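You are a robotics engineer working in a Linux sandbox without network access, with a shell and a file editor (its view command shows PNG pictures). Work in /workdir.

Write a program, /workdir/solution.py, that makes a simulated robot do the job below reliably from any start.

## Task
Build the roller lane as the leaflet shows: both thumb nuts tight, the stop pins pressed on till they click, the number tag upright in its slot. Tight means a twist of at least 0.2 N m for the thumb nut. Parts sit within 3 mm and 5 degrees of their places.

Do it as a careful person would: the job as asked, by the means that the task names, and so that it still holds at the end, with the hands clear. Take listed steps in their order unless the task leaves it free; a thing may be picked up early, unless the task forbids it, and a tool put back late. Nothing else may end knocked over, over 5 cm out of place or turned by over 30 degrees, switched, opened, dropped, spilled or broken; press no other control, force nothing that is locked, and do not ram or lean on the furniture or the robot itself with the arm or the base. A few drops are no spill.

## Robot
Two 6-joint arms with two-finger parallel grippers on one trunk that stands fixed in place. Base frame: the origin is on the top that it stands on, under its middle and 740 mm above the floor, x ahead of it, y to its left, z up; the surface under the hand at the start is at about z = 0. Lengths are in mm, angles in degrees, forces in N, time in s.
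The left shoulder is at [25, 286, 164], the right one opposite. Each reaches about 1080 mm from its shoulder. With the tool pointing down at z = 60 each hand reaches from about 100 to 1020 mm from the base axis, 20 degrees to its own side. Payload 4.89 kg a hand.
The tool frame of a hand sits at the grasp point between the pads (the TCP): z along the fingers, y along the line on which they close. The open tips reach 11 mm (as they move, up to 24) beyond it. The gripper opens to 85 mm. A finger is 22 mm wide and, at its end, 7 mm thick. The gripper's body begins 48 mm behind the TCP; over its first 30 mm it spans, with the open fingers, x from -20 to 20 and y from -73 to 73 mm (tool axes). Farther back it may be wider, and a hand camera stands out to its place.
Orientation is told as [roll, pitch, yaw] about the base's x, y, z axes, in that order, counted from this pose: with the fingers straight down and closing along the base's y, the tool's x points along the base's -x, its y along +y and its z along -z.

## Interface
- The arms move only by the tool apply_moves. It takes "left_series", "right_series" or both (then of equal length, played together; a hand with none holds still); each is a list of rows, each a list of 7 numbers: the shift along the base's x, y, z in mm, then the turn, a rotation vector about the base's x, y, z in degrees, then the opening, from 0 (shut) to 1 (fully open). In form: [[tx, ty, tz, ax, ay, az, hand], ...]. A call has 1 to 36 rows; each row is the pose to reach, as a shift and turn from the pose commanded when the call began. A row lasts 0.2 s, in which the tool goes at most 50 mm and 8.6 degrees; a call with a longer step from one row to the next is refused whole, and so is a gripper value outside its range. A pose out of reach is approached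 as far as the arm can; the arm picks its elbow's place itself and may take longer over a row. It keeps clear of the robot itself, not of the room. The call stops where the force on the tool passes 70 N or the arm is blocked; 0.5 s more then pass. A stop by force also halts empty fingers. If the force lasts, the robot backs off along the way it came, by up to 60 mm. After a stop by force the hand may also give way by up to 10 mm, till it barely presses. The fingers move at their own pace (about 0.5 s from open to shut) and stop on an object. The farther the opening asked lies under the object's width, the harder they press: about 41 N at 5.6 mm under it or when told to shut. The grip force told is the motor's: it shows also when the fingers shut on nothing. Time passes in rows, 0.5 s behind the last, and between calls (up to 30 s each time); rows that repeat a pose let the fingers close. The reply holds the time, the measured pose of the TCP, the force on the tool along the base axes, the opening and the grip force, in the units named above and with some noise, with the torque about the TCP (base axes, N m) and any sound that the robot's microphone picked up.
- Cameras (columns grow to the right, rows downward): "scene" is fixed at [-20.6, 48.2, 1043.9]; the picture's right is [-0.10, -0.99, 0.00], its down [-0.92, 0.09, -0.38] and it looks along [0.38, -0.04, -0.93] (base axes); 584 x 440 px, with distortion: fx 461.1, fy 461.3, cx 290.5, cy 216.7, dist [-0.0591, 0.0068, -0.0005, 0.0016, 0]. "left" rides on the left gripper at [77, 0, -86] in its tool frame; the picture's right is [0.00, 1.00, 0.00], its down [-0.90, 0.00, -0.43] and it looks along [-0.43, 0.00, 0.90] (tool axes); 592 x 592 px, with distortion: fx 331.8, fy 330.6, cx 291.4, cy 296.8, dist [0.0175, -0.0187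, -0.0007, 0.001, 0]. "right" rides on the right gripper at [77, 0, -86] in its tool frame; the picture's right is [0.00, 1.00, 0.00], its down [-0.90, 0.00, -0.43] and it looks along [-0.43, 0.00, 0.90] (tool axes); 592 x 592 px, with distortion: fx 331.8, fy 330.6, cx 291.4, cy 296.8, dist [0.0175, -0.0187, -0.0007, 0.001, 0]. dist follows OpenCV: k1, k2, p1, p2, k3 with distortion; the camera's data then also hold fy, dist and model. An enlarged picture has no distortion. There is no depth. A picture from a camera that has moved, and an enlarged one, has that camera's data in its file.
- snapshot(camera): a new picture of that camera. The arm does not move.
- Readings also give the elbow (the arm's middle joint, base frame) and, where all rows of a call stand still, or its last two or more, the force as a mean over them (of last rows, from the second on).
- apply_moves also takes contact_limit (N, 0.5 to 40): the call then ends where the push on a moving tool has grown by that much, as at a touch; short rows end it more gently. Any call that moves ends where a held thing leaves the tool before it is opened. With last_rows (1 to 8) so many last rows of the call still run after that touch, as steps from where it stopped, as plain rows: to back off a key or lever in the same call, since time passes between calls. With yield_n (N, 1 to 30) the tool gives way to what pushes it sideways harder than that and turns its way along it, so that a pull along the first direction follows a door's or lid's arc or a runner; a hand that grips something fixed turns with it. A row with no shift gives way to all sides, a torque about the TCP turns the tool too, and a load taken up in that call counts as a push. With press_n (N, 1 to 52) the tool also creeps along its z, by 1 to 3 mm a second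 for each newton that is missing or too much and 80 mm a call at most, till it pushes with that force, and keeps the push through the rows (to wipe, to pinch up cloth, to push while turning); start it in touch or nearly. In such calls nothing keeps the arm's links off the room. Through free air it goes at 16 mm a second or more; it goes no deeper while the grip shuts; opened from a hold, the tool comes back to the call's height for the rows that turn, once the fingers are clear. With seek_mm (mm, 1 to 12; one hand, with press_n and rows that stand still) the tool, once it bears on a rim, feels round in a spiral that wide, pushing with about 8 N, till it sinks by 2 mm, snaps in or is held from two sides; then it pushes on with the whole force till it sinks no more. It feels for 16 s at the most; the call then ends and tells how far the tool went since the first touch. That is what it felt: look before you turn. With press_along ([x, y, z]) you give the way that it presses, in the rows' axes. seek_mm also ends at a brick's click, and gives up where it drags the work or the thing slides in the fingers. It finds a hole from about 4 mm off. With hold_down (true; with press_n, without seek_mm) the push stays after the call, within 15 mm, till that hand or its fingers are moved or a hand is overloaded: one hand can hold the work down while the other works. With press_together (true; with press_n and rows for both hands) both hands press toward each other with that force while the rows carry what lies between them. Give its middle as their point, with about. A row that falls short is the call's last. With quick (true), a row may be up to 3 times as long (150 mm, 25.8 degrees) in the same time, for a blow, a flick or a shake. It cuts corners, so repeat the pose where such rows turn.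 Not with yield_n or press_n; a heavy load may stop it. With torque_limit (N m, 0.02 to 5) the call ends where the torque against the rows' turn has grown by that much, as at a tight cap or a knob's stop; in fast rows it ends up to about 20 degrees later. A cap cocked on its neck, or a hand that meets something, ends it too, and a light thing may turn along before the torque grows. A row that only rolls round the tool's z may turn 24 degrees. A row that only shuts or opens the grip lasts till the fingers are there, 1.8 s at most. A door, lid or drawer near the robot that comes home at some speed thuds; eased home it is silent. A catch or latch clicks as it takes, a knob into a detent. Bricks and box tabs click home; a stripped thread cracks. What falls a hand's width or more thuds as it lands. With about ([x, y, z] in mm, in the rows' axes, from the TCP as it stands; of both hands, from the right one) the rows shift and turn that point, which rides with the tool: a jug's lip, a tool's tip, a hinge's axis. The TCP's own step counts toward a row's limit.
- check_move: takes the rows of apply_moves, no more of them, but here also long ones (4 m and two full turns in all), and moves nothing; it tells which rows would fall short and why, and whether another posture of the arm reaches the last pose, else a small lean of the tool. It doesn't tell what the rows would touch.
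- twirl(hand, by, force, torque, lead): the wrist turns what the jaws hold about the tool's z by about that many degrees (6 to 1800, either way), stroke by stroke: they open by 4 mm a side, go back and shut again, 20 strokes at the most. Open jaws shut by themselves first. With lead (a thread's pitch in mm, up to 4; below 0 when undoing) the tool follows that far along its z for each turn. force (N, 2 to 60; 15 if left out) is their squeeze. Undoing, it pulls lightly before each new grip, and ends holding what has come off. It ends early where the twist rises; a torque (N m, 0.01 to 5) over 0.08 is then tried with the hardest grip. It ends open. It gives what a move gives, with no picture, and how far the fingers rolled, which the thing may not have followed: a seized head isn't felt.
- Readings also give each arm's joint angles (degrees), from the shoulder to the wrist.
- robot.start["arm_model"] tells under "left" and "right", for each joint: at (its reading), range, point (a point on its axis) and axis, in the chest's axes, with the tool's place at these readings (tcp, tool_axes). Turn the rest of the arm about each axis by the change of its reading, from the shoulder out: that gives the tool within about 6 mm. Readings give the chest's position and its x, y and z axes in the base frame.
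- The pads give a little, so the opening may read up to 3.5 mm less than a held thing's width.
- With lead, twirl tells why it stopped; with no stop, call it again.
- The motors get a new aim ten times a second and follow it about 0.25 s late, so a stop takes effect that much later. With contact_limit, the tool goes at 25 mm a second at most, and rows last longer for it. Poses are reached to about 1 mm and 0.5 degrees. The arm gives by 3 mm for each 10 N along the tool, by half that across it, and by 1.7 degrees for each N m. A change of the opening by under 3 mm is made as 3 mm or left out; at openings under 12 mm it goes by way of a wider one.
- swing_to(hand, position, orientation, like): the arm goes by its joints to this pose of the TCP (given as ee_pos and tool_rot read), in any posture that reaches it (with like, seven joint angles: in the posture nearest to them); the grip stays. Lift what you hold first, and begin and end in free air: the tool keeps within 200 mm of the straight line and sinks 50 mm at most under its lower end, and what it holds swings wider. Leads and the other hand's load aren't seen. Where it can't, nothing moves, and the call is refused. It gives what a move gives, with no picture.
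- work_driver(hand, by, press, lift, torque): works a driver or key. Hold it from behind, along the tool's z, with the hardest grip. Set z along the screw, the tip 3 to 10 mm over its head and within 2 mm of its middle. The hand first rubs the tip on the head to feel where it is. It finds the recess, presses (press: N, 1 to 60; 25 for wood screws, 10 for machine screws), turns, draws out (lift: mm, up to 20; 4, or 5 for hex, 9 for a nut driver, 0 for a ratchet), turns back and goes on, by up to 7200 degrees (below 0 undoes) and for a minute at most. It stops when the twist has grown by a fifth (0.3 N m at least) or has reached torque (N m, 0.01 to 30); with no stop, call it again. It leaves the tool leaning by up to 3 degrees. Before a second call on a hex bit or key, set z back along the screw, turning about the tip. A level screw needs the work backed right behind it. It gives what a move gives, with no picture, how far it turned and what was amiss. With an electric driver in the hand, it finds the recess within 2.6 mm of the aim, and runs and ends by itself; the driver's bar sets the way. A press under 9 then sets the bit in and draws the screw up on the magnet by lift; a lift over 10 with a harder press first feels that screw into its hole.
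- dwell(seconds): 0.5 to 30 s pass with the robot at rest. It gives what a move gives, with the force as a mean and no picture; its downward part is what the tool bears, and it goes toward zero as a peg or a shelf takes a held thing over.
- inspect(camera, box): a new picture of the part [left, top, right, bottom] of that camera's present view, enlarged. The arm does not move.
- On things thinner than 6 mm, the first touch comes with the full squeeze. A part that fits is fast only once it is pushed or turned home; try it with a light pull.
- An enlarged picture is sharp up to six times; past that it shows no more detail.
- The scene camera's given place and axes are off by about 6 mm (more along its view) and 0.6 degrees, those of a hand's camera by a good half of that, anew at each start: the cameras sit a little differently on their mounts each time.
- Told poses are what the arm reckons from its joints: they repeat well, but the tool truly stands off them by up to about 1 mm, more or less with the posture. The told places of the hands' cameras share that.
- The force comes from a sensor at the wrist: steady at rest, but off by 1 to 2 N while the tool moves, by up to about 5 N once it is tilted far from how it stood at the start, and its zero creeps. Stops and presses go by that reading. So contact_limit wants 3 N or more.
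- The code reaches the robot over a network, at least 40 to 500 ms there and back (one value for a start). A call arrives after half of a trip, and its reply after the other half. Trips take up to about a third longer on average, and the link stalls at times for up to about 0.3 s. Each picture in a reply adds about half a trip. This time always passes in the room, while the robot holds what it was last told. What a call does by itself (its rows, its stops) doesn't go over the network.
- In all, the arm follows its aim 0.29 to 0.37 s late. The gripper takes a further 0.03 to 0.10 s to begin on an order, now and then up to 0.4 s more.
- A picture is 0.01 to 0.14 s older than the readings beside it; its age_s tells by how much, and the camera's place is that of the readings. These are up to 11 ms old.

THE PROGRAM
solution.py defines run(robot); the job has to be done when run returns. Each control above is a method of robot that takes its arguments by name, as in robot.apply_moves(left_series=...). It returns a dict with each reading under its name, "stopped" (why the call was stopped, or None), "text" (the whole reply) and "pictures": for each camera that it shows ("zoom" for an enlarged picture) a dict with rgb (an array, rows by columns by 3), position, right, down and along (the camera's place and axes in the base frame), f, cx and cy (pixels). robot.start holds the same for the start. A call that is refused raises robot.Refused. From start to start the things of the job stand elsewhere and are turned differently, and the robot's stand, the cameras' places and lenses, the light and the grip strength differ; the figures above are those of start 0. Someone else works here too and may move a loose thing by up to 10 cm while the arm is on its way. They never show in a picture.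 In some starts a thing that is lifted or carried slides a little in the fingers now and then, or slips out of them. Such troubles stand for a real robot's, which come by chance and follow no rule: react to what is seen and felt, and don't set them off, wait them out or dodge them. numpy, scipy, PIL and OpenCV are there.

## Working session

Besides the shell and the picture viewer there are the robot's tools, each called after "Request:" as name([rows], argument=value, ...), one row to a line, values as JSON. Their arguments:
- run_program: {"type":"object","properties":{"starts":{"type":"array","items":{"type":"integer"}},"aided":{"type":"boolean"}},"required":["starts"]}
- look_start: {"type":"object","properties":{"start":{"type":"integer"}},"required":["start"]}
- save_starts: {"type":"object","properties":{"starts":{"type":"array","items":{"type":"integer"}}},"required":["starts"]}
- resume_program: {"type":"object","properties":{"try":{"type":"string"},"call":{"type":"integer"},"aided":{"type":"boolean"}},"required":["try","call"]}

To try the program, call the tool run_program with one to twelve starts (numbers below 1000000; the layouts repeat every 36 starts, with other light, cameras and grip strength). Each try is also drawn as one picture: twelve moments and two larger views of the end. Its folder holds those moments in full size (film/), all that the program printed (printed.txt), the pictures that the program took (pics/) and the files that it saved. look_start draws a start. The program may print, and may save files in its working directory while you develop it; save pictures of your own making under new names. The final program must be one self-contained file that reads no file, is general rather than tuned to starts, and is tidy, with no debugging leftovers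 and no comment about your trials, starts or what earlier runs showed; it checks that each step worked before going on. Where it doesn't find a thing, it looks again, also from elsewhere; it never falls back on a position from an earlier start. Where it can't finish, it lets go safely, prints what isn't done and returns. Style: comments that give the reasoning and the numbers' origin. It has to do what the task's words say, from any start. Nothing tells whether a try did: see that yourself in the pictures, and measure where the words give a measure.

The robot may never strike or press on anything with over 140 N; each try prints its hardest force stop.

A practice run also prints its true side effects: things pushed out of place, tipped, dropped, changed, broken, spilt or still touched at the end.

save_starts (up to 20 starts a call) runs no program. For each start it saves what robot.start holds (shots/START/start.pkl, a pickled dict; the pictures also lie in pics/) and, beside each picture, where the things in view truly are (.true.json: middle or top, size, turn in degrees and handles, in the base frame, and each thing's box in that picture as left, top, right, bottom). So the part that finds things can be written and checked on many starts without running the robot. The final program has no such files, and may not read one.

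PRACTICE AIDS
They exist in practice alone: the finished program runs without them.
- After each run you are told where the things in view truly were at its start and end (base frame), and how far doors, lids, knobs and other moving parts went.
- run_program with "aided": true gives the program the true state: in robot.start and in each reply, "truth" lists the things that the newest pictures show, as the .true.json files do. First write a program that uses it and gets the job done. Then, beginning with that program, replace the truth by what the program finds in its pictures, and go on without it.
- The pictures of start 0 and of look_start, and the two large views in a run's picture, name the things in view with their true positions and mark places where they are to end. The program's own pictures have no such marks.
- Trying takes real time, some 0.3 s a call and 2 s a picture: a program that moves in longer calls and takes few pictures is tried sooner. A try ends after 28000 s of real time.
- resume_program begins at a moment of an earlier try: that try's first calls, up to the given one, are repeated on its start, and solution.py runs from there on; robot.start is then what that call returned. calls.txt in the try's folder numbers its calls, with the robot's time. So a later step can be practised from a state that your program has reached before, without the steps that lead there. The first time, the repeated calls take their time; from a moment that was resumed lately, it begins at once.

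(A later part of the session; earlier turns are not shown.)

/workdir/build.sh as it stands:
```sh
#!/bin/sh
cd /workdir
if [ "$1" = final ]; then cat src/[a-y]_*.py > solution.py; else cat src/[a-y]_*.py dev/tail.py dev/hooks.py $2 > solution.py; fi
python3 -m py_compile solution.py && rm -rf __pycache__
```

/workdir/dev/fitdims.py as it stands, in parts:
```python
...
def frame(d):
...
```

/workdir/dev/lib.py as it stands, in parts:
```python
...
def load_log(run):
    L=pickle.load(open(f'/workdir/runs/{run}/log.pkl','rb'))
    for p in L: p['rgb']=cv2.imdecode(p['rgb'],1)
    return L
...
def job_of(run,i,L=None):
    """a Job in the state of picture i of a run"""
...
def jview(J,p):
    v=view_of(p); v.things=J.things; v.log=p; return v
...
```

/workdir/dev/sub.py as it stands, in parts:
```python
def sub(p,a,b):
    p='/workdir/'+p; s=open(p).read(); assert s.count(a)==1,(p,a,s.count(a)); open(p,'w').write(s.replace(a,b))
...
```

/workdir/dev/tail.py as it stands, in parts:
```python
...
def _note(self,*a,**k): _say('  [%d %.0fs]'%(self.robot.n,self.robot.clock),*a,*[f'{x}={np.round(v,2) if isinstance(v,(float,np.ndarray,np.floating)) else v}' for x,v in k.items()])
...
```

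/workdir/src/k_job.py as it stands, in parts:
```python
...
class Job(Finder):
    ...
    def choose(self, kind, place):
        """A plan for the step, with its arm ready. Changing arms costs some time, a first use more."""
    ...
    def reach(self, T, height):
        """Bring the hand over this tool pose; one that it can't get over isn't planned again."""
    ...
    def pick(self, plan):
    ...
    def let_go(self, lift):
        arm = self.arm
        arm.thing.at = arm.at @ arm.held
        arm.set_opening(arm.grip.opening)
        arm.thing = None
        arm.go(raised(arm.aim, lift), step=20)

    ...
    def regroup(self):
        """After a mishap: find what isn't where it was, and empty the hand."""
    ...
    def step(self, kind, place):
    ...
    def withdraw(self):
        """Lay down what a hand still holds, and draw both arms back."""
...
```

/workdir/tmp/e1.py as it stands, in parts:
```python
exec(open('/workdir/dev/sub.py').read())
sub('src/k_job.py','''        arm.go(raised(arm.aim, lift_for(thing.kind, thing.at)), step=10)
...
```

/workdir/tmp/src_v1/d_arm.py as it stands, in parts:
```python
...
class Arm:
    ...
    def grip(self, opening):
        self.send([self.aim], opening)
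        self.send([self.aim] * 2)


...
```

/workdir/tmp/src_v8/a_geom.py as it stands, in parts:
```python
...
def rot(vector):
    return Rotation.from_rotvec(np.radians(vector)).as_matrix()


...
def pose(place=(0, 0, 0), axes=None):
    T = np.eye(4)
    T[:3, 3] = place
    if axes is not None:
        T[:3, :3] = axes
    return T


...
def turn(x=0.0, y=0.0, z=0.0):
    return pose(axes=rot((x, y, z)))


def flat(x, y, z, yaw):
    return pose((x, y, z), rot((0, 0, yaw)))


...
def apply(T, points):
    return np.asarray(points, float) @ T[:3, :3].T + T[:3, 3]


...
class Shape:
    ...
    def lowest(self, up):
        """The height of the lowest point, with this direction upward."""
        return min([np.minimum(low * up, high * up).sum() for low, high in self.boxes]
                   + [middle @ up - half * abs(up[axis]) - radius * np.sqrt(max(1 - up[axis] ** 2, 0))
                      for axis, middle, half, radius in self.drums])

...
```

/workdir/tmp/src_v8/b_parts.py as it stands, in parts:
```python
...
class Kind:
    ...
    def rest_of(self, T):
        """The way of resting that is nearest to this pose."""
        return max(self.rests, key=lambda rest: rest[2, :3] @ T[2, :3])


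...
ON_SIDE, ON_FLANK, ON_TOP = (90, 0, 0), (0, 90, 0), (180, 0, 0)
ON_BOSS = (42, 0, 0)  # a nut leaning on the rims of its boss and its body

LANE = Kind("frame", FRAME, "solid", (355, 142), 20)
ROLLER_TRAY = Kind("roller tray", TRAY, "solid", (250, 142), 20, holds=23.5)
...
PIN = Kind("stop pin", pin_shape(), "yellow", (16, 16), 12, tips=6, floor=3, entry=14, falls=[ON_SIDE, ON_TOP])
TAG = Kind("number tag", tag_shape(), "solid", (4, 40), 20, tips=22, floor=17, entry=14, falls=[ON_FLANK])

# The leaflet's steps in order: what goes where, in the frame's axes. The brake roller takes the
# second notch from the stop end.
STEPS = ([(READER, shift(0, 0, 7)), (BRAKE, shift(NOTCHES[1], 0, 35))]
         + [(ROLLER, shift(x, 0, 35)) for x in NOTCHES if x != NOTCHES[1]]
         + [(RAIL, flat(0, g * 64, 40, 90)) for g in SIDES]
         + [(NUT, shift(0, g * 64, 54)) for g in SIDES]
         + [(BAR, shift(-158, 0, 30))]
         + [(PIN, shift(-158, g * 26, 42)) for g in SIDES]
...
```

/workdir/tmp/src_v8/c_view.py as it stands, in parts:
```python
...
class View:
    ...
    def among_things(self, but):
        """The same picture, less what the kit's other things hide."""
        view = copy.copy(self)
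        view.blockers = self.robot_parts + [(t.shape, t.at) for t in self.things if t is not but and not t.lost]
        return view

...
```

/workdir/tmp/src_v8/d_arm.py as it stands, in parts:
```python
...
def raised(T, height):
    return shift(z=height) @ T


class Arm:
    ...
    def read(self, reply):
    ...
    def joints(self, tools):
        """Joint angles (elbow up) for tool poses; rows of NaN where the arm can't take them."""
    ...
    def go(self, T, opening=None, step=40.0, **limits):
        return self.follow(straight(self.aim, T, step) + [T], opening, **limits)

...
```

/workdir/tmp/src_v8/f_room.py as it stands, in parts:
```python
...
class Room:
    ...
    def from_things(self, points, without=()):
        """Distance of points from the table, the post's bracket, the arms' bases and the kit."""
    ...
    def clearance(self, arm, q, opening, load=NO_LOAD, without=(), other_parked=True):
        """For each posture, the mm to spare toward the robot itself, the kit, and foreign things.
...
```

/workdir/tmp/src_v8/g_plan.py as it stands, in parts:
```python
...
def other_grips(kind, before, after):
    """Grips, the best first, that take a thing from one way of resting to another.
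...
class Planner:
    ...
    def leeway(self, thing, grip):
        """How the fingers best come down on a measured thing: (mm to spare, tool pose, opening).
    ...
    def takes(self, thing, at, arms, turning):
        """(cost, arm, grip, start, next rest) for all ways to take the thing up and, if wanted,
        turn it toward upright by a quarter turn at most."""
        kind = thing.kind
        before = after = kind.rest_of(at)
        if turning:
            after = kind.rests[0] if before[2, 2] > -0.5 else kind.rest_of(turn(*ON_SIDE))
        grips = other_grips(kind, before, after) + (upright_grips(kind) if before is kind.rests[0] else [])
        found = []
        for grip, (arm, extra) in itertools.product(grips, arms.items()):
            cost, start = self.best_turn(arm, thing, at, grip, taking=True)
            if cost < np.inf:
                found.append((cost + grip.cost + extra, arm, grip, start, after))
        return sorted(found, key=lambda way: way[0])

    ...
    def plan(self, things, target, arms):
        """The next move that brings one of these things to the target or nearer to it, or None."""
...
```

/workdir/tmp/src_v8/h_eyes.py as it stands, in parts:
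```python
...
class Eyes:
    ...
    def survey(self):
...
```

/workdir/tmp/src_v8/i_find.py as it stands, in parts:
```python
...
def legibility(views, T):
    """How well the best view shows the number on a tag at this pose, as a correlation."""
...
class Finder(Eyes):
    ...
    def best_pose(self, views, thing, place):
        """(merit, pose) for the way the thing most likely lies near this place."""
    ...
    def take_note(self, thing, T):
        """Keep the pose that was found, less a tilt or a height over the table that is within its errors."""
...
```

```bash
cd /workdir && cat > dev/t60.py <<'EOF'
exec(open('/workdir/dev/lib.py').read())
run=sys.argv[1]; L=load_log(run)
for i in map(int,sys.argv[2:]):
    J=job_of(run,i,L); e=L[i]['exam']; thing=J.things[e['thing']]
    views=[jview(J,L[k]).among_things(but=thing) for k in range(i-e['n']+1,i+1)]
    TAG.rests=[pose((0, 0, -TAG.shape.lowest(rot(v)[2])), rot(v)) for v in [(0,25,0),(0,-25,0),(0,50,0),(0,-50,0)]]
    _r=Finder.right_way_up
    def r(self,views,thing,T,q):
        R,q2=_r(self,views,thing,T,q)
        print(apply(T,thing.shape.middle).round(1),'%.2f'%q,apply(R,thing.shape.middle).round(1),R[2,:3].round(2),'q %.2f'%q2,'leg %.2f'%legibility(views,R))
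        return R,q2
    Finder.right_way_up=r
    t=time.time(); print(J.best_pose(views,thing,e['place']),time.time()-t)
    Finder.right_way_up=_r
EOF
python3 dev/t60.py 057_start171 86 105; cat src/a_geom.py | sed -n 95,240p
```

```text
[231.  -37.4  49. ] 0.14 [232.2 -38.   47.1] [-0.35  0.92  0.19] q 0.16 leg 0.27
[187.  -37.7  37.5] 0.19 [184.1 -41.8  36.5] [-0.61 -0.79  0.02] q 0.18 leg 0.00
[241.6 -37.1  48. ] 0.13 [243.5 -39.5  47.4] [-0.52  0.84 -0.16] q 0.14 leg 0.00
[226.3 -37.3  44.5] 0.20 [225.6 -38.1  48.7] [-0.34 -0.92  0.2 ] q 0.19 leg 0.27
[175.8 -18.   64.9] 0.23 [176.1 -18.4  65. ] [-0.56 -0.13 -0.82] q 0.18 leg 0.34
[ 238.  -120.2   16.7] 0.80 [ 238.  -120.2   16.7] [ 0.46 -0.02 -0.89] q 0.80 leg 0.76
[ 237.9 -120.1   16.8] 0.81 [ 238.  -120.2   16.7] [ 0.46 -0.02 -0.89] q 0.80 leg 0.76
[253.7   2.8  18.2] 0.46 [254.3   4.1  15.8] [ 0.63  0.12 -0.77] q 0.28 leg 0.00
[177.  -18.8  66.9] 0.25 [176.  -18.1  65. ] [ 0.57  0.15 -0.81] q 0.20 leg 0.36
[259.9 -35.9  15.9] 0.35 [259.9 -36.4  16.1] [ 0.27  0.96 -0.02] q 0.35 leg 0.00
[226.  -85.4  34.6] 0.31 [225.5 -89.   29.6] [-0.96  0.22  0.17] q 0.20 leg 0.37
[189.2 -26.8  39.1] 0.28 [187.4 -26.4  35. ] [-0.88 -0.19 -0.44] q 0.30 leg 0.00
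[225.  -85.2  44. ] 0.22 [225.7 -85.5  46.7] [-0.55 -0.83 -0.07] q 0.31 leg 0.18
[ 237.3 -113.6   34.1] 0.26 [ 234.3 -110.5   21.5] [-0.65  0.7   0.29] q 0.26 leg 0.32
[186.4 -24.5  36.5] 0.29 [185.6 -25.7  27.9] [-0.84  0.52 -0.13] q 0.12 leg 0.00
[189.4 -22.1  50. ] 0.22 [187.3 -22.3  48. ] [ 0.65  0.76 -0.02] q 0.29 leg 0.00
[188.8 -22.4  51.2] 0.30 [186.8 -22.2  50.3] [0.61 0.77 0.18] q 0.26 leg 0.00
[225.9 -59.8  55.5] 0.26 [224.7 -60.   53.5] [ 0.79  0.62 -0.05] q 0.23 leg 0.44
[188.9 -15.6  44. ] 0.24 [189.2 -15.7  43.3] [ 0.87  0.08 -0.48] q 0.27 leg 0.00
[187.  -26.8  43.2] 0.31 [187.2 -25.1  31. ] [ 0.98 -0.04 -0.18] q 0.44 leg 0.00
[228.7 -95.   31.9] 0.30 [231.4 -99.   21.2] [-0.34  0.9   0.27] q 0.35 leg 0.00
(np.float32(1.1134425), array([[   0.24,    0.97,    0.1 ,  236.14],
       [   0.85,   -0.26,    0.45, -128.28],
       [   0.46,   -0.02,   -0.89,   32.65],
       [   0.  ,    0.  ,    0.  ,    1.  ]])) 58.209750175476074
[240.2 -35.2  46. ] 0.29 [240.1 -35.4  45.8] [-0.47 -0.05 -0.88] q 0.28 leg 0.28
[ 239.4 -113.8   14.9] 0.21 [ 239.2 -113.6   12. ] [-0.59  0.15 -0.79] q 0.29 leg 0.31
[ 228.  -108.3   18.8] 0.37 [ 229.5 -112.5   13.2] [-0.55  0.09 -0.83] q 0.23 leg 0.13
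[173.8   4.6  67.7] 0.35 [174.2   4.7  67.2] [-0.57  0.27 -0.78] q 0.31 leg 0.22
[245.5 -35.5  45.3] 0.25 [246.2 -33.7  48.4] [-0.46  0.89  0.  ] q 0.31 leg 0.31
[222.7  13.1  55.5] 0.26 [223.4  12.   52.1] [ 0.32  0.23 -0.92] q 0.28 leg 0.06
[226.7  13.5  55.1] 0.20 [226.3  12.9  54.5] [ 0.41 -0.86 -0.3 ] q 0.20 leg 0.05
[203.4  58.1  53.8] 0.19 [205.4  57.   59.4] [ 0.52 -0.86 -0.01] q 0.27 leg 0.26
[230.5  13.1  57. ] 0.31 [230.6  13.3  57.1] [ 0.42  0.04 -0.91] q 0.26 leg 0.29
[223.3  56.3  53.3] 0.41 [222.8  57.5  51.4] [ 0.53  0.85 -0.07] q 0.36 leg 0.34
[225.4 -83.2  29.1] 0.49 [225.  -85.9  28.3] [-0.84  0.53  0.1 ] q 0.36 leg 0.00
[254.7  56.7  33.8] 0.33 [254.8  56.7  27.8] [-0.72  0.69  0.06] q 0.23 leg 0.00
[253.1  56.7  25. ] 0.31 [253.1  56.7  24.6] [-0.71 -0.21 -0.67] q 0.29 leg 0.01
[254.6  37.4  55.4] 0.35 [256.6  36.8  51.8] [-0.72  0.68 -0.09] q 0.28 leg 0.39
[258.4  -3.8  57.6] 0.32 [258.   -4.3  56.1] [-0.73  0.68 -0.12] q 0.22 leg 0.00
[219.1  97.   34.4] 0.41 [222.4  97.8  31.5] [ 0.77 -0.62  0.13] q 0.39 leg 0.38
[216.4 101.1  27.8] 0.50 [216.6 101.4  27.3] [ 0.82  0.12 -0.55] q 0.49 leg 0.40
[221.   92.6  25.7] 0.42 [220.2  91.7  22.6] [ 0.28  0.88 -0.39] q 0.44 leg 0.00
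[255.4  25.6  54.8] 0.27 [256.8  27.3  49. ] [ 0.78 -0.61  0.1 ] q 0.31 leg 0.00
[218.9 101.8  24.3] 0.45 [219.3 101.4  21.2] [ 0.7   0.67 -0.24] q 0.48 leg 0.00
[228.3 -96.3  23.3] 0.45 [227.8 -97.6  14.2] [-0.33  0.93  0.12] q 0.52 leg 0.00
(np.float32(0.26041466), array([[ -0.1 ,   0.99,   0.08, 215.22],
       [  0.56,  -0.01,   0.83,  86.5 ],
       [  0.82,   0.12,  -0.55,  37.21],
       [  0.  ,   0.  ,   0.  ,   1.  ]])) 51.701181173324585
    return (angle + period / 2) % period - period / 2


def angle_between(a, b):
    return np.degrees(np.arccos(np.clip(np.dot(unit(a), unit(b)), -1, 1)))


def gap(A, B):
    """How far two poses are apart: (mm, degrees)."""
    return norm(A[:3, 3] - B[:3, 3]), norm(rotvec(inv(A) @ B))


# ----------------------------------------------------------------------------------------------
# Shapes: the edges that a camera can see, and the solids that hide them or are in the way.
# ----------------------------------------------------------------------------------------------

class Shape:
    def __init__(self, spacing):
        self.spacing = spacing
        self.points = np.zeros((0, 3))
        self.tangents = np.zeros((0, 3))
        self.boxes = []  # (low corner, high corner)
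        self.drums = []  # (axis number, middle, half length, radius)
        self.tubes = []  # drums whose two outlines are used as edges
        self.low, self.high = np.full(3, np.inf), np.full(3, -np.inf)  # a box around all solids

    def _add(self, points, tangents):
        self.points = np.vstack([self.points, points])
        self.tangents = np.vstack([self.tangents, np.broadcast_to(tangents, points.shape)])

    def _enclose(self, low, high):
        self.low, self.high = np.minimum(self.low, low), np.maximum(self.high, high)

    def _fractions(self, length, widest=np.inf):
        count = max(2, round(length / min(self.spacing, widest)))
        return (np.arange(count)[:, None] + 0.5) / count

    def line(self, a, b, widest=np.inf):
        a, b = np.array(a, float), np.array(b, float)
        self._add(a + (b - a) * self._fractions(norm(b - a), widest), unit(b - a))

    def outline(self, corners):
        for a, b in zip(corners, corners[1:] + corners[:1]):
            self.line(a, b)

    def rectangle(self, x0, x1, y0, y1, z):
        self.outline([(x0, y0, z), (x1, y0, z), (x1, y1, z), (x0, y1, z)])

    def ring(self, middle, radius, axis=2, count=16):
        a = np.linspace(0, 2 * np.pi, count, endpoint=False)[:, None]
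        u, v = np.eye(3)[(axis + 1) % 3], np.eye(3)[(axis + 2) % 3]
        self._add(np.array(middle) + radius * (np.cos(a) * u + np.sin(a) * v),
                  np.cos(a) * v - np.sin(a) * u)

    def box(self, x0, x1, y0, y1, z0, z1, edges=False):
        self.boxes.append((np.minimum((x0, y0, z0), (x1, y1, z1)).astype(float),
                           np.maximum((x0, y0, z0), (x1, y1, z1)).astype(float)))
        self._enclose(*self.boxes[-1])
        if edges:
            self.rectangle(x0, x1, y0, y1, z0)
            self.rectangle(x0, x1, y0, y1, z1)
            for x, y in itertools.product((x0, x1), (y0, y1)):
                self.line((x, y, z0), (x, y, z1))

    def drum(self, middle, length, radius, axis=2, outlines=True):
        self.drums.append((axis, np.array(middle, float), length / 2, radius))
        half = np.where(np.arange(3) == axis, length / 2, radius)
        self._enclose(middle - half, middle + half)
        if outlines:
            self.tubes.append(self.drums[-1])

    def joined(self, other, T):
        """A new shape of this one and another, which sits square to it at pose T."""
        s = copy.deepcopy(self)
        s._add(apply(T, other.points), other.tangents @ T[:3, :3].T)
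        for corners in other.boxes:
            s.box(*apply(T, corners).T.ravel())
        for drum in other.drums:
            axis, middle, half, radius = drum
            s.drum(apply(T, middle), 2 * half, radius, abs(T[:3, axis]).argmax(), any(drum is d for d in other.tubes))
        return s

    @property
    def middle(self):
        return (self.low + self.high) / 2

    @property
    def core(self):
        """Points well inside the shape, in its upper half."""
        steps = itertools.product((-0.3, 0, 0.3), np.linspace(-0.3, 0.3, 7), (0, 0.15, 0.3))
        return self.middle + np.array(list(steps)) * (self.high - self.low)

    def lowest(self, up):
        """The height of the lowest point, with this direction upward."""
        return min([np.minimum(low * up, high * up).sum() for low, high in self.boxes]
                   + [middle @ up - half * abs(up[axis]) - radius * np.sqrt(max(1 - up[axis] ** 2, 0))
                      for axis, middle, half, radius in self.drums])

    def extent(self, direction):
        return -self.lowest(direction) - self.lowest(-direction)

    def edges(self, eye):
        """Points and tangents of all edges, with the outlines of round bodies as seen from eye."""
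        points, tangents = [self.points], [self.tangents]
        for axis, middle, half, radius in self.tubes:
            along = np.eye(3)[axis]
            out = (eye - middle) * (1 - along)
            if norm(out) > 2 * radius:
                c = radius / norm(out)
                steps = (self._fractions(2 * half, radius / 2) * 2 - 1) * half * along
                for side in (-1, 1):
                    rim = c * unit(out) + side * np.sqrt(1 - c * c) * np.cross(along, unit(out))
                    points.append(middle + radius * rim + steps)
                    tangents.append(np.broadcast_to(along, steps.shape))
        return np.vstack(points), np.vstack(tangents)

    def hides(self, points, eye, grow):
        """Which points a solid, grown by so much, hides from eye (all in this shape's axes)."""
        ray = eye - points
        ray = np.where(np.abs(ray) < 1e-9, 1e-9, ray)
        hidden = np.zeros(len(points), bool)
        for low, high in self.boxes:
            a, b = (low - grow - points) / ray, (high + grow - points) / ray
            enter, leave = np.minimum(a, b).max(1), np.maximum(a, b).min(1)
            hidden |= np.maximum(enter, 0) < np.minimum(leave, 1)
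        for axis, middle, half, radius in self.drums:
            p = points - middle
            a, b = (-half - grow - p[:, axis]) / ray[:, axis], (half + grow - p[:, axis]) / ray[:, axis]
            enter, leave = np.maximum(np.minimum(a, b), 0), np.minimum(np.maximum(a, b), 1)
            across = 1 - np.eye(3)[axis]
            p, r = p * across, ray * across
            nearest = np.clip(-(p * r).sum(1) / (r * r).sum(1), enter, leave)
            hidden |= (enter < leave) & (norm(p + nearest[:, None] * r) < radius + grow)
        return hidden

    def distance(self, points):
        """Distance of each point from the nearest solid; below zero inside one."""
        best = np.full(len(points), np.inf)
        for low, high in self.boxes:
            d = np.maximum(low - points, points - high)
            best = np.minimum(best, norm(np.maximum(d, 0)) + np.minimum(d.max(1), 0))
        for axis, middle, half, radius in self.drums:
            p = points - middle
            d = np.c_[np.abs(p[:, axis]) - half, norm(p * (1 - np.eye(3)[axis])) - radius]
            best = np.minimum(best, norm(np.maximum(d, 0)) + np.minimum(d.max(1), 0))
        return best
```

```bash
cd /workdir && cat > dev/t61.py <<'EOF'
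exec(open('/workdir/dev/lib.py').read())
run='057_start171'; L=load_log(run); i=86
J=job_of(run,i,L); e=L[i]['exam']; thing=J.things[e['thing']]
T=np.array([[   0.24,    0.97,    0.1 ,  236.14],
       [   0.85,   -0.26,    0.45, -128.28],
       [   0.46,   -0.02,   -0.89,   32.65],
       [   0.  ,    0.  ,    0.  ,    1.  ]]); T[:3,:3]=Rotation.from_matrix(T[:3,:3]).as_matrix()
J.take_note(thing,T); print(thing.at)
arms={a:0 for a in J.arms}
print([(round(w[0],1),w[1].name,w[2].tool[:3,2].round(2),w[2].width) for w in J.planner.takes(thing,thing.at,arms,False)])
p=J.planner.plan([thing],J.frame.at@STEPS[-1][1],arms); print(p)
if p: print(p.start@p.grip.tool, J.planner.leeway(thing,p.grip))
EOF
python3 dev/t61.py; cat src/f_room.py | sed -n 1,166p
```

```text
[[   0.24    0.97    0.1   236.14]
 [   0.85   -0.26    0.45 -128.28]
 [   0.46   -0.02   -0.89   32.65]
 [   0.      0.      0.      1.  ]]
[]
None


# ----------------------------------------------------------------------------------------------
# The room: what the arms keep clear of, and routes between postures.
# ----------------------------------------------------------------------------------------------

CELL = 5.0
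GRID_X, GRID_Y = np.arange(-200, 900, CELL), np.arange(-1000, 900, CELL)
GRID = np.stack(np.meshgrid(GRID_X, GRID_Y, [0.0], indexing="ij"), -1)[:, :, 0]
LEVELS = np.r_[30:130:10, 150, 175, 200, 240, 280]  # a leaflet is 265 high


def cells(points):
    """The indices of the grid's cells under these points."""
    return tuple(np.clip(np.round((points[..., k] - line[0]) / CELL).astype(int), 0, len(line) - 1)
                 for k, line in enumerate((GRID_X, GRID_Y)))


class Room:
    def __init__(self, arms):
        self.arms = arms
        self.things = []  # the kit's things that have been found
        self.wall = 630.0  # until it is seen: no nearer than the leaflet's stand
        self.table = np.zeros(GRID.shape[:2], bool)  # the cells that lie on it
        self.set_heights(np.full(GRID.shape[:2], LEVELS[-1]))

    def set_heights(self, heights):
        """Keep, for each level, how far each cell is from foreign things that reach that level."""
        self.heights = heights
        lower = np.r_[0, LEVELS[:-1]]
        apart = [cv2.distanceTransform((heights <= h).astype(np.uint8), cv2.DIST_L2, 5) for h in lower]
        self.clutter = np.clip(np.stack(apart, -1) - 0.5, 0, 200) * CELL

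    def map_out(self, views):
        """Whatever is neither bare mat nor part of the kit is in the way."""
        def disc(mm):
            return cv2.getStructuringElement(cv2.MORPH_ELLIPSE, (round(mm / CELL),) * 2)

        def opened(mask, kernel):
            return cv2.morphologyEx(mask.astype(np.uint8), cv2.MORPH_OPEN, kernel) > 0

        mat = opened(np.max([view.lookup(("mat",), GRID)[0] for view in views], 0) > 0.6, disc(15))
        self.wall = GRID_X[mat.sum(1) > 10].max()  # the table's far edge
        table = np.zeros(mat.shape, np.uint8)
        cv2.fillConvexPoly(table, cv2.convexHull(cv2.findNonZero(mat.astype(np.uint8))), 1)
        self.table = table > 0
        # Just beyond the table's near and right edges there is air.
        air = (table == 0) & (cv2.dilate(table, disc(405)) > 0) & (GRID[..., :2] < 0).any(-1)
        free = mat | air | (norm(GRID) < 75)
        for arm in self.arms:
            free |= norm(GRID - arm.base) < BASE_RADIUS
        for thing in self.things:  # with the strip that it hides or shades
            free |= thing.covers(GRID, 6 + 0.5 * thing.shape.high[2])
        # Slim things lie low. Broad ones, and what no view shows, may be as high as a leaflet.
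        taken = cv2.medianBlur((~free).astype(np.uint8), 3)
        heights = np.where(opened(taken, disc(55)), LEVELS[-1], 30 * cv2.dilate(taken, disc(15)))
        # Only leaflets reach back that far from a straight front, and they lean back by 25 degrees.
        depth = np.zeros(mat.shape)
        for i in range(1, len(depth)):
            depth[i] = (depth[i - 1] + CELL) * taken[i]
        leaflets = opened(taken, np.ones((round(175 / CELL), 1), np.uint8)) & (GRID[..., 0] > self.wall - 340)
        self.set_heights(np.where(leaflets, np.minimum(heights, depth / np.tan(np.radians(25))), heights))
        for arm in self.arms:
            self.choose_parking(arm)

    def choose_parking(self, arm):
        """Turn the idle arm back only as far as its shoulder, 100 mm over the table, sweeps freely."""
        for bearing in np.arange(arm.parked[0], FARTHEST_BACK - 1, -5):
            q = np.r_[bearing, FOLDED, 0]
            a, b, radius = arm.links(q)[1][1]
            if self.from_clutter(np.linspace(a[0], b[0], 3)[1:]).min() < radius + 20:
                break
            arm.parked = q

    def from_clutter(self, points):
        """Distance of points from foreign things, and from the wall less 25 mm for its unsure place."""
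        over = np.maximum(points[:, 2:] - LEVELS, 0).astype(np.float32)
        return np.minimum(np.sqrt((self.clutter[cells(points)] ** 2 + over ** 2).min(1)), self.wall - 25 - points[:, 0])

    def bare(self, without):
        """For each cell, how far the bare table reaches around it."""
        free = self.table & (self.heights == 0) & (norm(GRID) > 75)
        for arm in self.arms:
            free &= norm(GRID - arm.base) > BASE_RADIUS
        for thing in self.things:
            if thing is not without:
                free &= ~thing.covers(GRID)
        return cv2.distanceTransform(free.astype(np.uint8), cv2.DIST_L2, 5) * CELL

    def from_things(self, points, without=()):
        """Distance of points from the table, the post's bracket, the arms' bases and the kit."""
        best = points[:, 2].copy()
        low = np.flatnonzero(best < 200)
        without = [*without, *(arm.thing for arm in self.arms)]
        fixed = [(BRACKET, np.eye(4))] + [(OVERHANG, pose(arm.base)) for arm in self.arms]
        for shape, T in fixed + [(t.shape, t.at) for t in self.things if t not in without]:
            local = apply(inv(T), points[low])
            near = ((local > shape.low - 65) & (local < shape.high + 65)).all(1)
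            if near.any():
                best[low[near]] = np.minimum(best[low[near]], shape.distance(local[near]))
        return best

    def clearance(self, arm, q, opening, load=NO_LOAD, without=(), other_parked=True):
        """For each posture, the mm to spare toward the robot itself, the kit, and foreign things.

        The robot ends its rows up to 30 mm short of the arm's own links (42 for the wrist), 25 mm
        short of the other arm and 15 mm short of the post, so these margins are taken off."""
        tools, rods = arm.links(q)
        balls = np.vstack([hand_balls(opening), load])
        hand = np.einsum("nij,kj->nki", tools[:, :3, :3], balls[:, :3]) + tools[:, None, :3, 3]

        def beads(some):
            return (np.concatenate([np.linspace(a, b, 6, axis=1) for a, b, _ in some], 1),
                    np.repeat([r for _, _, r in some], 6))

        def spare(points, sizes, others, margin):
            return np.min([(rod_distance(points, np.reshape(a, (-1, 1, 3)), np.reshape(b, (-1, 1, 3)))
                            - sizes).min(1) - r for a, b, r in others], 0) - margin

        other = next(a for a in self.arms if a is not arm)
        far_tool, far_rods = other.links(other.parked if other_parked else other.q)
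        far_rods.append((apply(far_tool[0], (0, 0, -200)), apply(far_tool[0], (0, 0, -50)), 100))
        links, wrists, held = beads(rods[2:]), beads(rods[5:]), (hand, balls[:, 3])
        body = np.min([spare(*held, rods[:3], 30), spare(*wrists, rods[:3], 42), spare(*held, rods[4:5], 15),
                       spare(*held, POST, 15), spare(*links, POST, 25),
                       spare(*held, far_rods, 25), spare(*links, far_rods, 30)], 0)
        points, sizes = np.concatenate([hand, wrists[0]], 1), np.r_[balls[:, 3], wrists[1]]
        distances = self.from_things(points.reshape(-1, 3), without), self.from_clutter(points.reshape(-1, 3))
        return np.stack([body] + [(d.reshape(len(tools), -1) - sizes).min(1) for d in distances], -1)

    def route(self, arm, goal):
        """Postures that lead to the goal posture through free air, or None."""
        def spare(q):
            return self.clearance(arm, q, arm.asked, arm.load, other_parked=False)

        ends = np.array([arm.q, goal])
        at_ends = spare(ends)

        def free(way):
            for step in (12, 2):
                q = sweep([arm.q, *way], step)
                # These margins cover the corners that the arm cuts. Ends that are nearer to something
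                # have to be left at once: by 1 mm more for each degree on the way.
                apart = np.abs(q[:, None] - ends).max(-1)[..., None]
                if (spare(q) < np.minimum((8, 25, 25), (at_ends - 3 + apart * (0.3, 1, 1)).min(1))).any():
                    return False
            return True

        def ways():
            yield [goal]
            tools = arm.links(ends)[0]
            for height in (40, 100, 180, 260, 340):
                top = min(tools[:, 2, 3]) + height
                lifted = arm.joints([raised(T, max(top - T[2, 3], 0)) for T in tools])
                lifted = [q for q in lifted if not np.isnan(q).any()]
                yield [*lifted, goal]
                # Turning the hand before, or after, the way across keeps a long load off the post.
                yield from ([*lifted[:1], np.r_[np.mean(ends[:, :5], 0), q[5]], *lifted[1:], goal] for q in ends)
            folded = [np.r_[q[0], FOLDED, q[5]] for q in ends]
            yield from ([folded[0], goal], [folded[1], goal], [*folded, goal])
            random = np.random.default_rng(0)
            for _ in range(300):
                via = np.linspace(*ends, 4)[1:3] + random.normal(0, (20, 15, 20, 20, 15, 30)) - (0, 10, 10, 20, 0, 0)
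                yield [*np.clip(via, JOINT_LOW, JOINT_HIGH), goal]

        return next((way for way in ways() if free(way)), None)
```

```bash
cd /workdir && python3 - <<'EOF'
exec(open('/workdir/dev/sub.py').read())
sub('src/b_parts.py','''ON_BOSS = (42, 0, 0)  # a nut leaning on the rims of its boss and its body
''','''ON_BOSS = (42, 0, 0)  # a nut leaning on the rims of its boss and its body
LEANING = [(0, 35, 0), (0, 145, 0)]  # a tag on its foot or on its head, against something
''')
sub('src/b_parts.py','''entry=14, falls=[ON_FLANK])

# The leaflet''','''entry=14, falls=[ON_FLANK, *LEANING])

# The leaflet''')
sub('src/g_plan.py','''            after = kind.rests[0] if before[2, 2] > -0.5 else kind.rest_of(turn(*ON_SIDE))
''','''            after = kind.rests[0] if before[2, 2] > -0.5 else kind.rest_of(turn(*ON_SIDE))
        elif kind is TAG and before is not kind.rests[0]:  # it can't lean on the bare table
            after = kind.rest_of(turn(*ON_FLANK))
''')
EOF
cat > dev/t61.py <<'EOF'
exec(open('/workdir/dev/lib.py').read())
run='057_start171'; L=load_log(run)
for i in (86,105):
    J=job_of(run,i,L); e=L[i]['exam']; thing=J.things[e['thing']]
    views=[jview(J,L[k]).among_things(but=thing) for k in range(i-e['n']+1,i+1)]
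    t=time.time(); m,T=J.best_pose(views,thing,e['place']); print(m,T,time.time()-t)
    if m<0.6: continue
    J.take_note(thing,T); print(thing.at)
    arms={a:0 for a in J.arms}
    print([(round(w[0],1),w[1].name,w[2].tool[:3,2].round(2),w[2].width) for w in J.planner.takes(thing,thing.at,arms,False)])
    p=J.planner.plan([thing],J.frame.at@STEPS[-1][1],arms); print(p)
    if p: print(p.start@p.grip.tool, J.planner.leeway(thing,p.grip))
    else:
        for g in other_grips(TAG,TAG.rest_of(thing.at),TAG.rests[1]):
            P=thing.at@g.tool; print(P[:3,2],P[:3,3],J.planner.leeway(thing,g)[0],[ (a.name, J.room.clearance(a,a.joints([P]),g.width+4,without=[thing]).round(1) if not np.isnan(a.joints([P])).any() else None) for a in J.arms])
EOF
python3 dev/t61.py
```

```text
1.1061475 [[  -0.24   -0.97    0.1   236.11]
 [  -0.86    0.26    0.45 -128.27]
 [  -0.46    0.02   -0.89   32.64]
 [   0.      0.      0.      1.  ]] 48.890881299972534
[[  -0.21   -0.97    0.15  235.31]
 [  -0.79    0.26    0.55 -130.15]
 [  -0.57    0.     -0.82   30.39]
 [   0.      0.      0.      1.  ]]
[]
None
[-0.12 -0.45 -0.89] [ 241.72 -106.01   34.5 ] -10.199321282392127 [('left', array([[ 56. , -11.2, 158.3]])), ('right', array([[ 62.3, -11.2, 158.3]]))]
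[-0.12 -0.45 -0.89] [ 241.72 -106.01   34.5 ] -10.199321282392127 [('left', array([[ 56. , -11.2, 158.3]])), ('right', array([[ 62.3, -11.2, 158.3]]))]
[-0.15 -0.56 -0.81] [ 241.97 -105.06   32.8 ] -11.690268092351973 [('left', array([[ 52.3, -12.9, 155.6]])), ('right', array([[ 62.2, -12.9, 155.6]]))]
[-0.15 -0.56 -0.81] [ 241.97 -105.06   32.8 ] -11.479962000520313 [('left', array([[ 52.3, -12.9, 155.6]])), ('right', array([[ 62.2, -12.9, 155.6]]))]
[-0.09 -0.32 -0.94] [ 241.38 -107.26   35.81] -10.515295960619198 [('left', array([[ 58.9, -10. , 165.1]])), ('right', array([[ 62.4, -10. , 165.1]]))]
[-0.09 -0.32 -0.94] [ 241.38 -107.26   35.81] -10.515295960619198 [('left', array([[ 58.9, -10. , 165.1]])), ('right', array([[ 62.4, -10. , 165.1]]))]
[-0.19 -0.71 -0.68] [ 242.18 -104.25   29.6 ] -23.223731599699136 [('left', array([[ 43.9, -23.2, 146.3]])), ('right', array([[ 62.2, -23.2, 146.3]]))]
[-0.19 -0.71 -0.68] [ 242.18 -104.25   29.6 ] -13.608029058078557 [('left', array([[ 43.9, -13.1, 146.3]])), ('right', array([[ 62.2, -13.1, 146.3]]))]
[-0.03 -0.13 -0.99] [ 240.75 -109.66   36.98] -12.013301635838616 [('left', array([[ 62.8, -11.5, 171.2]])), ('right', array([[ 62.5, -11.5, 171.2]]))]
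[-0.03 -0.13 -0.99] [ 240.75 -109.66   36.98] -12.013301635838616 [('left', array([[ 62.8, -11.5, 171.2]])), ('right', array([[ 62.5, -11.5, 171.2]]))]
[-0.23 -0.86 -0.46] [ 242.77 -102.05   26.34] -25.269869401260777 [('left', None), ('right', array([[ 62.1, -25.3, 120.5]]))]
[-0.23 -0.86 -0.46] [ 242.77 -102.05   26.34] -17.509283909552792 [('left', None), ('right', array([[ 62.1, -18.6, 120.5]]))]
[ 0.03  0.13 -0.99] [ 239.76 -113.39   37.07] -11.49195663755387 [('left', array([[ 62.5, -12.4, 171.2]])), ('right', array([[ 61.3, -12.4, 171.2]]))]
[ 0.03  0.13 -0.99] [ 239.76 -113.39   37.07] -11.49195663755387 [('left', array([[ 62.5, -12.4, 171.2]])), ('right', array([[ 61.3, -12.4, 171.2]]))]
1.2341304 [[  -0.22   -0.97    0.1   235.86]
 [  -0.86    0.25    0.44 -127.59]
 [  -0.45    0.01   -0.89   33.21]
 [   0.      0.      0.      1.  ]] 54.60749697685242
[[  -0.2    -0.97    0.14  235.19]
 [  -0.79    0.25    0.56 -129.66]
 [  -0.57    0.     -0.82   30.4 ]
 [   0.      0.      0.      1.  ]]
[]
None
[-0.11 -0.45 -0.89] [ 241.36 -105.45   34.5 ] -10.225839085425918 [('left', array([[ 56.1, -11.2, 158.3]])), ('right', array([[ 62.3, -11.2, 158.3]]))]
[-0.11 -0.45 -0.89] [ 241.36 -105.45   34.5 ] -10.225839085425918 [('left', array([[ 56.1, -11.2, 158.3]])), ('right', array([[ 62.3, -11.2, 158.3]]))]
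[-0.14 -0.56 -0.81] [ 241.6 -104.5   32.8] -11.482146172958114 [('left', array([[ 52.3, -12.9, 155.6]])), ('right', array([[ 62.2, -12.9, 155.6]]))]
[-0.14 -0.56 -0.81] [ 241.6 -104.5   32.8] -11.482146172958114 [('left', array([[ 52.3, -12.9, 155.6]])), ('right', array([[ 62.2, -12.9, 155.6]]))]
[-0.08 -0.32 -0.94] [ 241.04 -106.71   35.8 ] -10.848249422515721 [('left', array([[ 59. , -10.3, 165.1]])), ('right', array([[ 62.4, -10.3, 165.1]]))]
[-0.08 -0.32 -0.94] [ 241.04 -106.71   35.8 ] -10.848249422515721 [('left', array([[ 59. , -10.3, 165.1]])), ('right', array([[ 62.4, -10.3, 165.1]]))]
[-0.18 -0.71 -0.68] [ 241.8  -103.69   29.6 ] -23.12944993061985 [('left', array([[ 43.5, -23.1, 146.3]])), ('right', array([[ 62.2, -23.1, 146.3]]))]
[-0.18 -0.71 -0.68] [ 241.8  -103.69   29.6 ] -13.894908754192556 [('left', array([[ 43.5, -13.4, 146.3]])), ('right', array([[ 62.2, -13.4, 146.3]]))]
[-0.03 -0.13 -0.99] [ 240.42 -109.12   36.98] -12.3515645966188 [('left', array([[ 62.8, -11.9, 171.2]])), ('right', array([[ 62.5, -11.9, 171.2]]))]
[-0.03 -0.13 -0.99] [ 240.42 -109.12   36.98] -12.3515645966188 [('left', array([[ 62.8, -11.9, 171.2]])), ('right', array([[ 62.5, -11.9, 171.2]]))]
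[-0.22 -0.86 -0.46] [ 242.37 -101.48   26.34] -25.281322711736493 [('left', None), ('right', array([[ 62.1, -25.3, 125.2]]))]
[-0.22 -0.86 -0.46] [ 242.37 -101.48   26.34] -17.511542058715378 [('left', None), ('right', array([[ 62.1, -17.7, 125.2]]))]
[ 0.03  0.13 -0.99] [ 239.47 -112.86   37.07] -11.494093775644252 [('left', array([[ 62.5, -12.7, 171.2]])), ('right', array([[ 61.6, -12.7, 171.2]]))]
[ 0.03  0.13 -0.99] [ 239.47 -112.86   37.07] -11.494093775644252 [('left', array([[ 62.5, -12.7, 171.2]])), ('right', array([[ 61.6, -12.7, 171.2]]))]
```

```bash
cd /workdir && head -5 dev/x[3-9].py | cut -c1-170; cat dev/x7.py; sed -n 40,200p dev/tail.py | cut -c1-220; cat dev/hooks.py | cut -c1-220
```

```text
==> dev/x3.py <==
# deliberate drops; the finder works in closed loop
MAXD=1
_R=np.random.default_rng(); _DROP={'left':0}
DROP_P={READER:.5,BRAKE:.6,ROLLER:.25,RAIL:.4,NUT:.6,BAR:.5,PIN:.6,TAG:.7}
def _drop(self,where):

==> dev/x4.py <==
# deliberate drops; the finder works in closed loop
MAXD=1
_R=np.random.default_rng(); _DROP={'left':0}
DROP_P={READER:.5,BRAKE:.6,ROLLER:.25,RAIL:.4,NUT:.6,BAR:.5,PIN:.6,TAG:.7}
def _drop(self,where):

==> dev/x5.py <==
# watch the press on a pin
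STEPS[:]=[s for s in STEPS if s[0] in (BAR,PIN)]
_po=Job.press_on
def press_on(self):
    a=self.arm; _s=Arm.send

==> dev/x6.py <==
import resource
def _mem(tag):
    print(tag,'cpu %.0f'%(time.process_time()-_T0),'wall %.0f'%(time.time()-_W0),'peak rss',st['VmHWM'],'peak vm',st['VmPeak'],flush=True)
_W0=time.time()

==> dev/x7.py <==
def _against(job,kind):
    """lay one thing against the frame's outer wall"""
    place=next(p for k,p in STEPS if k is kind)
    plan=job.choose(kind,place); arm,t=plan.arm,plan.thing; job.pick(plan)
    hw=t.shape.high[0]; best=[]

==> dev/x8.py <==
def _run(robot):
    """go on from a moment of a failed try, with the nut in the right hand"""
    rb=pickle.load(open('/workdir/shots/22/start.pkl','rb'))
    now=dict(robot.start); robot.start=rb
    job=Job(robot)

==> dev/x9.py <==
def _run(robot):
    """examine every loose thing as if it had been moved by up to 100 mm"""
    job=Job(robot); job.survey(); rng=np.random.default_rng(int(abs(robot.start['left_ee_pos'][0])*10))
    for thing in list(job.things):
        if thing.kind in (NUT,PIN,BAR,READER,HOLDER):
def _against(job,kind):
    """lay one thing against the frame's outer wall"""
    place=next(p for k,p in STEPS if k is kind)
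    plan=job.choose(kind,place); arm,t=plan.arm,plan.thing; job.pick(plan)
    hw=t.shape.high[0]; best=[]
    for g,x,flip in itertools.product(SIDES,(-60,-25,10),(90,-90)):
        end=job.frame.at@flat(x,g*(71+hw+28),0,flip)@kind.rests[0]
        push=job.frame.at@flat(x,g*(71+2*hw+28+20),0,flip)@pose((0,0,4+tip_depth(0)),tool_axes(0 if 0 else 90))
        c=job.planner.costs(arm,t,[end],plan.grip)[0]
        free=job.room.from_things(apply(end,t.shape.core*(4,1.6,0))*(1,1,0)+(0,0,9),[t]).min()
        q=arm.joints(push)
        if not np.isnan(q).any() and free>8 and (job.room.clearance(arm,q,0,without=[t])>0).all(): best.append((c,g,end,push))
    c,g,end,push=min(best,key=lambda b:b[0])
    job.set_down(end); arm.asked=0; job.reach(push,70); arm.go(push,step=10)
    arm.go(pose(-g*job.frame.at[:3,1]*41)@push,step=1.0,contact_limit=3)
    arm.go(pose(g*job.frame.at[:3,1]*6)@arm.aim,step=2); arm.go(raised(arm.aim,70))
    t.lost=True; t.at=pose(-g*job.frame.at[:3,1]*28)@end
    others=[o for o in job.things if o.kind is kind and o is not t and not o.placed]
    for o in others: o.placed=True
    job.step(kind,place)
    for o in others: o.placed=False
def _run(robot):
    job=Job(robot)
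    job.survey()
    for kind in (RAIL,RAIL,RAIL):
        try: job.regroup(); _against(job,kind); break
        except (Trouble,ValueError) as e: print('failed',kind.name,e)
    job.withdraw()
    def g(self,*a,**k):
        try: r=f(self,*a,**k)
        except Trouble as e: _note(self,name,'TROUBLE',e); raise
        try: o=show(self,r,*a,**k)
        except Exception as e: o=('show failed',repr(e))
        if o is not None: _note(self,name,*o)
        return r
    setattr(cls,name,g)
def _six(T): return np.r_[T[:3,3],rotvec(T)]
def _err(name,T,shape):
    tr=[t for t in (_LOG[-1]['truth'] or []) if t['name'].endswith(name.split()[-1])]
    c=apply(T,(shape.low+shape.high)/2)
    if not tr: return ''
    t=min(tr,key=lambda t:norm(c-t['centre'])); return 'err %s'%(c-t['centre']).round(1)
def _fits(v,n=3): return [round(f[2],2) for f in v.log['fits'][-n:]]
_wrap(Eyes,'survey',lambda s,r:([int(a.parked[0]) for a in s.arms],s.room.wall,'cpu %.0f'%(time.process_time()-_T0)))
_wrap(Eyes,'calibrate',lambda s,r:(s.arm.name,_six(s.arm.mount_error),s.arm.table,_err('frame',s.frame.at,FRAME),[round(p['fits'][-1][2],2) for p in _LOG[-5:]]))
_wrap(Eyes,'locate',lambda s,r,v,t:('#%d'%v.log['i'],t.kind.name,_fits(v),_err(t.kind.name,t.at,t.shape)))
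_wrap(Eyes,'locate_frame',lambda s,r,v:(_fits(v,2),s.frame.at[:3,3],yaw_of(s.frame.at)))
_wrap(Eyes,'in_hand',lambda s,r,v,t:('#%d'%v.log['i'],_fits(v),_six(s.arm.grip.tool@s.arm.held),_err(t.kind.name,t.at,t.shape)))

_wrap(Job,'choose',lambda s,r,kind,place:('=====',kind.name,r.arm.name,'cost',r.cost,'tilt',round(angle_between((r.start@r.grip.tool)[:3,2],-EZ)),r.stroke or '','' if r.final else 'TABLE %s'%r.end[:3,3]))
_wrap(Job,'approach',lambda s,r,plan:None if norm((inv(plan.thing.at@plan.grip.tool)@r)[:3,3])<.1 and s.arm.asked==plan.grip.opening else ('CLOSE',(inv(plan.thing.at@plan.grip.tool)@r)[1,3],s.arm.asked,s.planner.leeway(p
_wrap(Job,'drag',lambda s,r,plan:(plan.end[:3,3]-plan.start[:3,3],))
_wrap(Job,'lower',lambda s,r,T,*a:('proud',r,'off',(s.arm.at-T)[:2,3],'deg',gap(s.arm.at,T)[1],'touch %.0fN'%s.arm.force[2] if s.arm.stopped else ''))
_wrap(Job,'pick',lambda s,r,plan:('opening',plan.arm.opening,'grip',s.robot.last[plan.arm.name+'_gripper_force']))
_wrap(Job,'press_on',lambda s,r:(r,s.arm.heard,s.arm.force))
_wrap(Job,'screw_on',lambda s,r,*a:(s.arm.torque[2],s.arm.thing.loose,s.faults,'z',(s.arm.at@s.arm.held)[2,3]))
_wrap(Job,'feel_height',lambda s,r,*a:(_six(s.arm.grip.tool@s.arm.held),))
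_wrap(Job,'set_down',lambda s,r,end:(end[:3,3],))
_wrap(Job,'put',lambda s,r,place,stroke:('#%d'%_LOG[-1]['i'],[(round(f[2],2),_six(inv(s.frame.at@place)@f[1])[[0,1,2,5]].round(1)) for f in _LOG[-1]['fits'][-2:]]))
_run=run
def run(robot):
    try: _run(_Rb(robot))
    except Exception: _say(traceback.format_exc()); print(traceback.format_exc().strip().split('\n')[-1])
    finally:
        _say('cpu',time.process_time()-_T0)
        for p in _LOG: p['rgb']=cv2.imencode('.jpg',p['rgb'],[cv2.IMWRITE_JPEG_QUALITY,98,cv2.IMWRITE_JPEG_SAMPLING_FACTOR,cv2.IMWRITE_JPEG_SAMPLING_FACTOR_444])[1]
        pickle.dump(_LOG,open('log.pkl','wb'))
_bp=Finder.best_pose
def best_pose(self,views,thing,place):
    t0=time.process_time(); q,T=_bp(self,views,thing,place)
    views[-1].log['exam']=dict(n=len(views),thing=self.things.index(thing),place=place,q=q,T=T,carriers=[t.carrier and self.things.index(t.carrier) for t in self.things])
    tr=[t for v in views for t in (v.log['truth'] or []) if t['name']==thing.kind.name and all(norm(o.middle-t['centre'])>5 for o in self.things if o is not thing)]
    _note(self,'EXAM #%d'%views[-1].log['i'],thing.kind.name,'q',q,*([] if T is None else [apply(T,thing.shape.middle).round(1),T[2,:3]]),'cpu %.0f'%(time.process_time()-t0),*[(t['centre'],t['tilt'],t['yaw']) for t in tr
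    return q,T
Finder.best_pose=best_pose
_send=Arm.send
def send(self,poses,opening=None,**limits):
    ok=_send(self,poses,opening,**limits)
    if not ok and not self.stopped and not limits:
        _say('   SHORT call',self.robot.n,self.name,'rows',len(poses),'gap',np.round(gap(self.at,poses[-1]),1),'q',self.q,'goal q',self.joints(poses[-1])[0],self.robot.last['text'].split('chest axes')[1][60:].replace('\n
    return ok
Arm.send=send
_send2=Arm.send
def send(self,poses,opening=None,**limits):
    z=self.torque[2]; ok=_send2(self,poses,opening,**limits)
    if self.thing and self.thing.kind is NUT and len(poses)==3 and poses[0] is poses[1]: _say('   TW %.2f -> %.2f'%(z,self.torque[2]))
    return ok
Arm.send=send
```

```bash
cd /workdir && cat > dev/x13.py <<'EOF'
def _run(robot):
    """let the tag topple against the deck, and fit it from there"""
    job=Job(robot); job.survey(); place=STEPS[-1][1]; shape0=job.frame.shape
    rng=np.random.default_rng(int(abs(robot.start['left_ee_pos'][0])*10))
    tag=next(t for t in job.things if t.kind is TAG)
    for trial in range(2):
        try:
            job.regroup(); plan=job.choose(TAG,place); job.pick(plan); arm=plan.arm; best=[]
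            d=rng.uniform(13,24)
            for base in (flat(-205-d,30,12,0),flat(-205-d,-30,12,0),flat(-172,71+d,12,-90),flat(-172,-71-d,12,90)):
                for flip in (0,180):
                    end=job.frame.at@base@turn(y=13)@turn(z=flip)
                    T=end@plan.grip.tool; q=arm.joints([T,raised(T,70)])
                    free=job.room.from_things(apply(end,TAG.shape.points)*(1,1,0)+(0,0,14),[tag]).min()
                    if not np.isnan(q).any() and free>3 and (job.room.clearance(arm,q,18,without=[tag])>0).all(): best.append(T)
            T=best[rng.integers(len(best))]
            job.reach(T,70); arm.go(T,step=8); job.let_go(70); tag.lost=True
            _note(job,'TOPPLED',tag.middle,'d',d)
            job.step(TAG,place); print('fitted')
            job.frame.shape=shape0; job.things.append(tag); tag.examined=False; tag.at=job.frame.at@place
        except (Trouble,ValueError) as e: print('failed',e); break
    job.withdraw()
EOF
./build.sh x dev/x13.py
```

```text
(no output)
```

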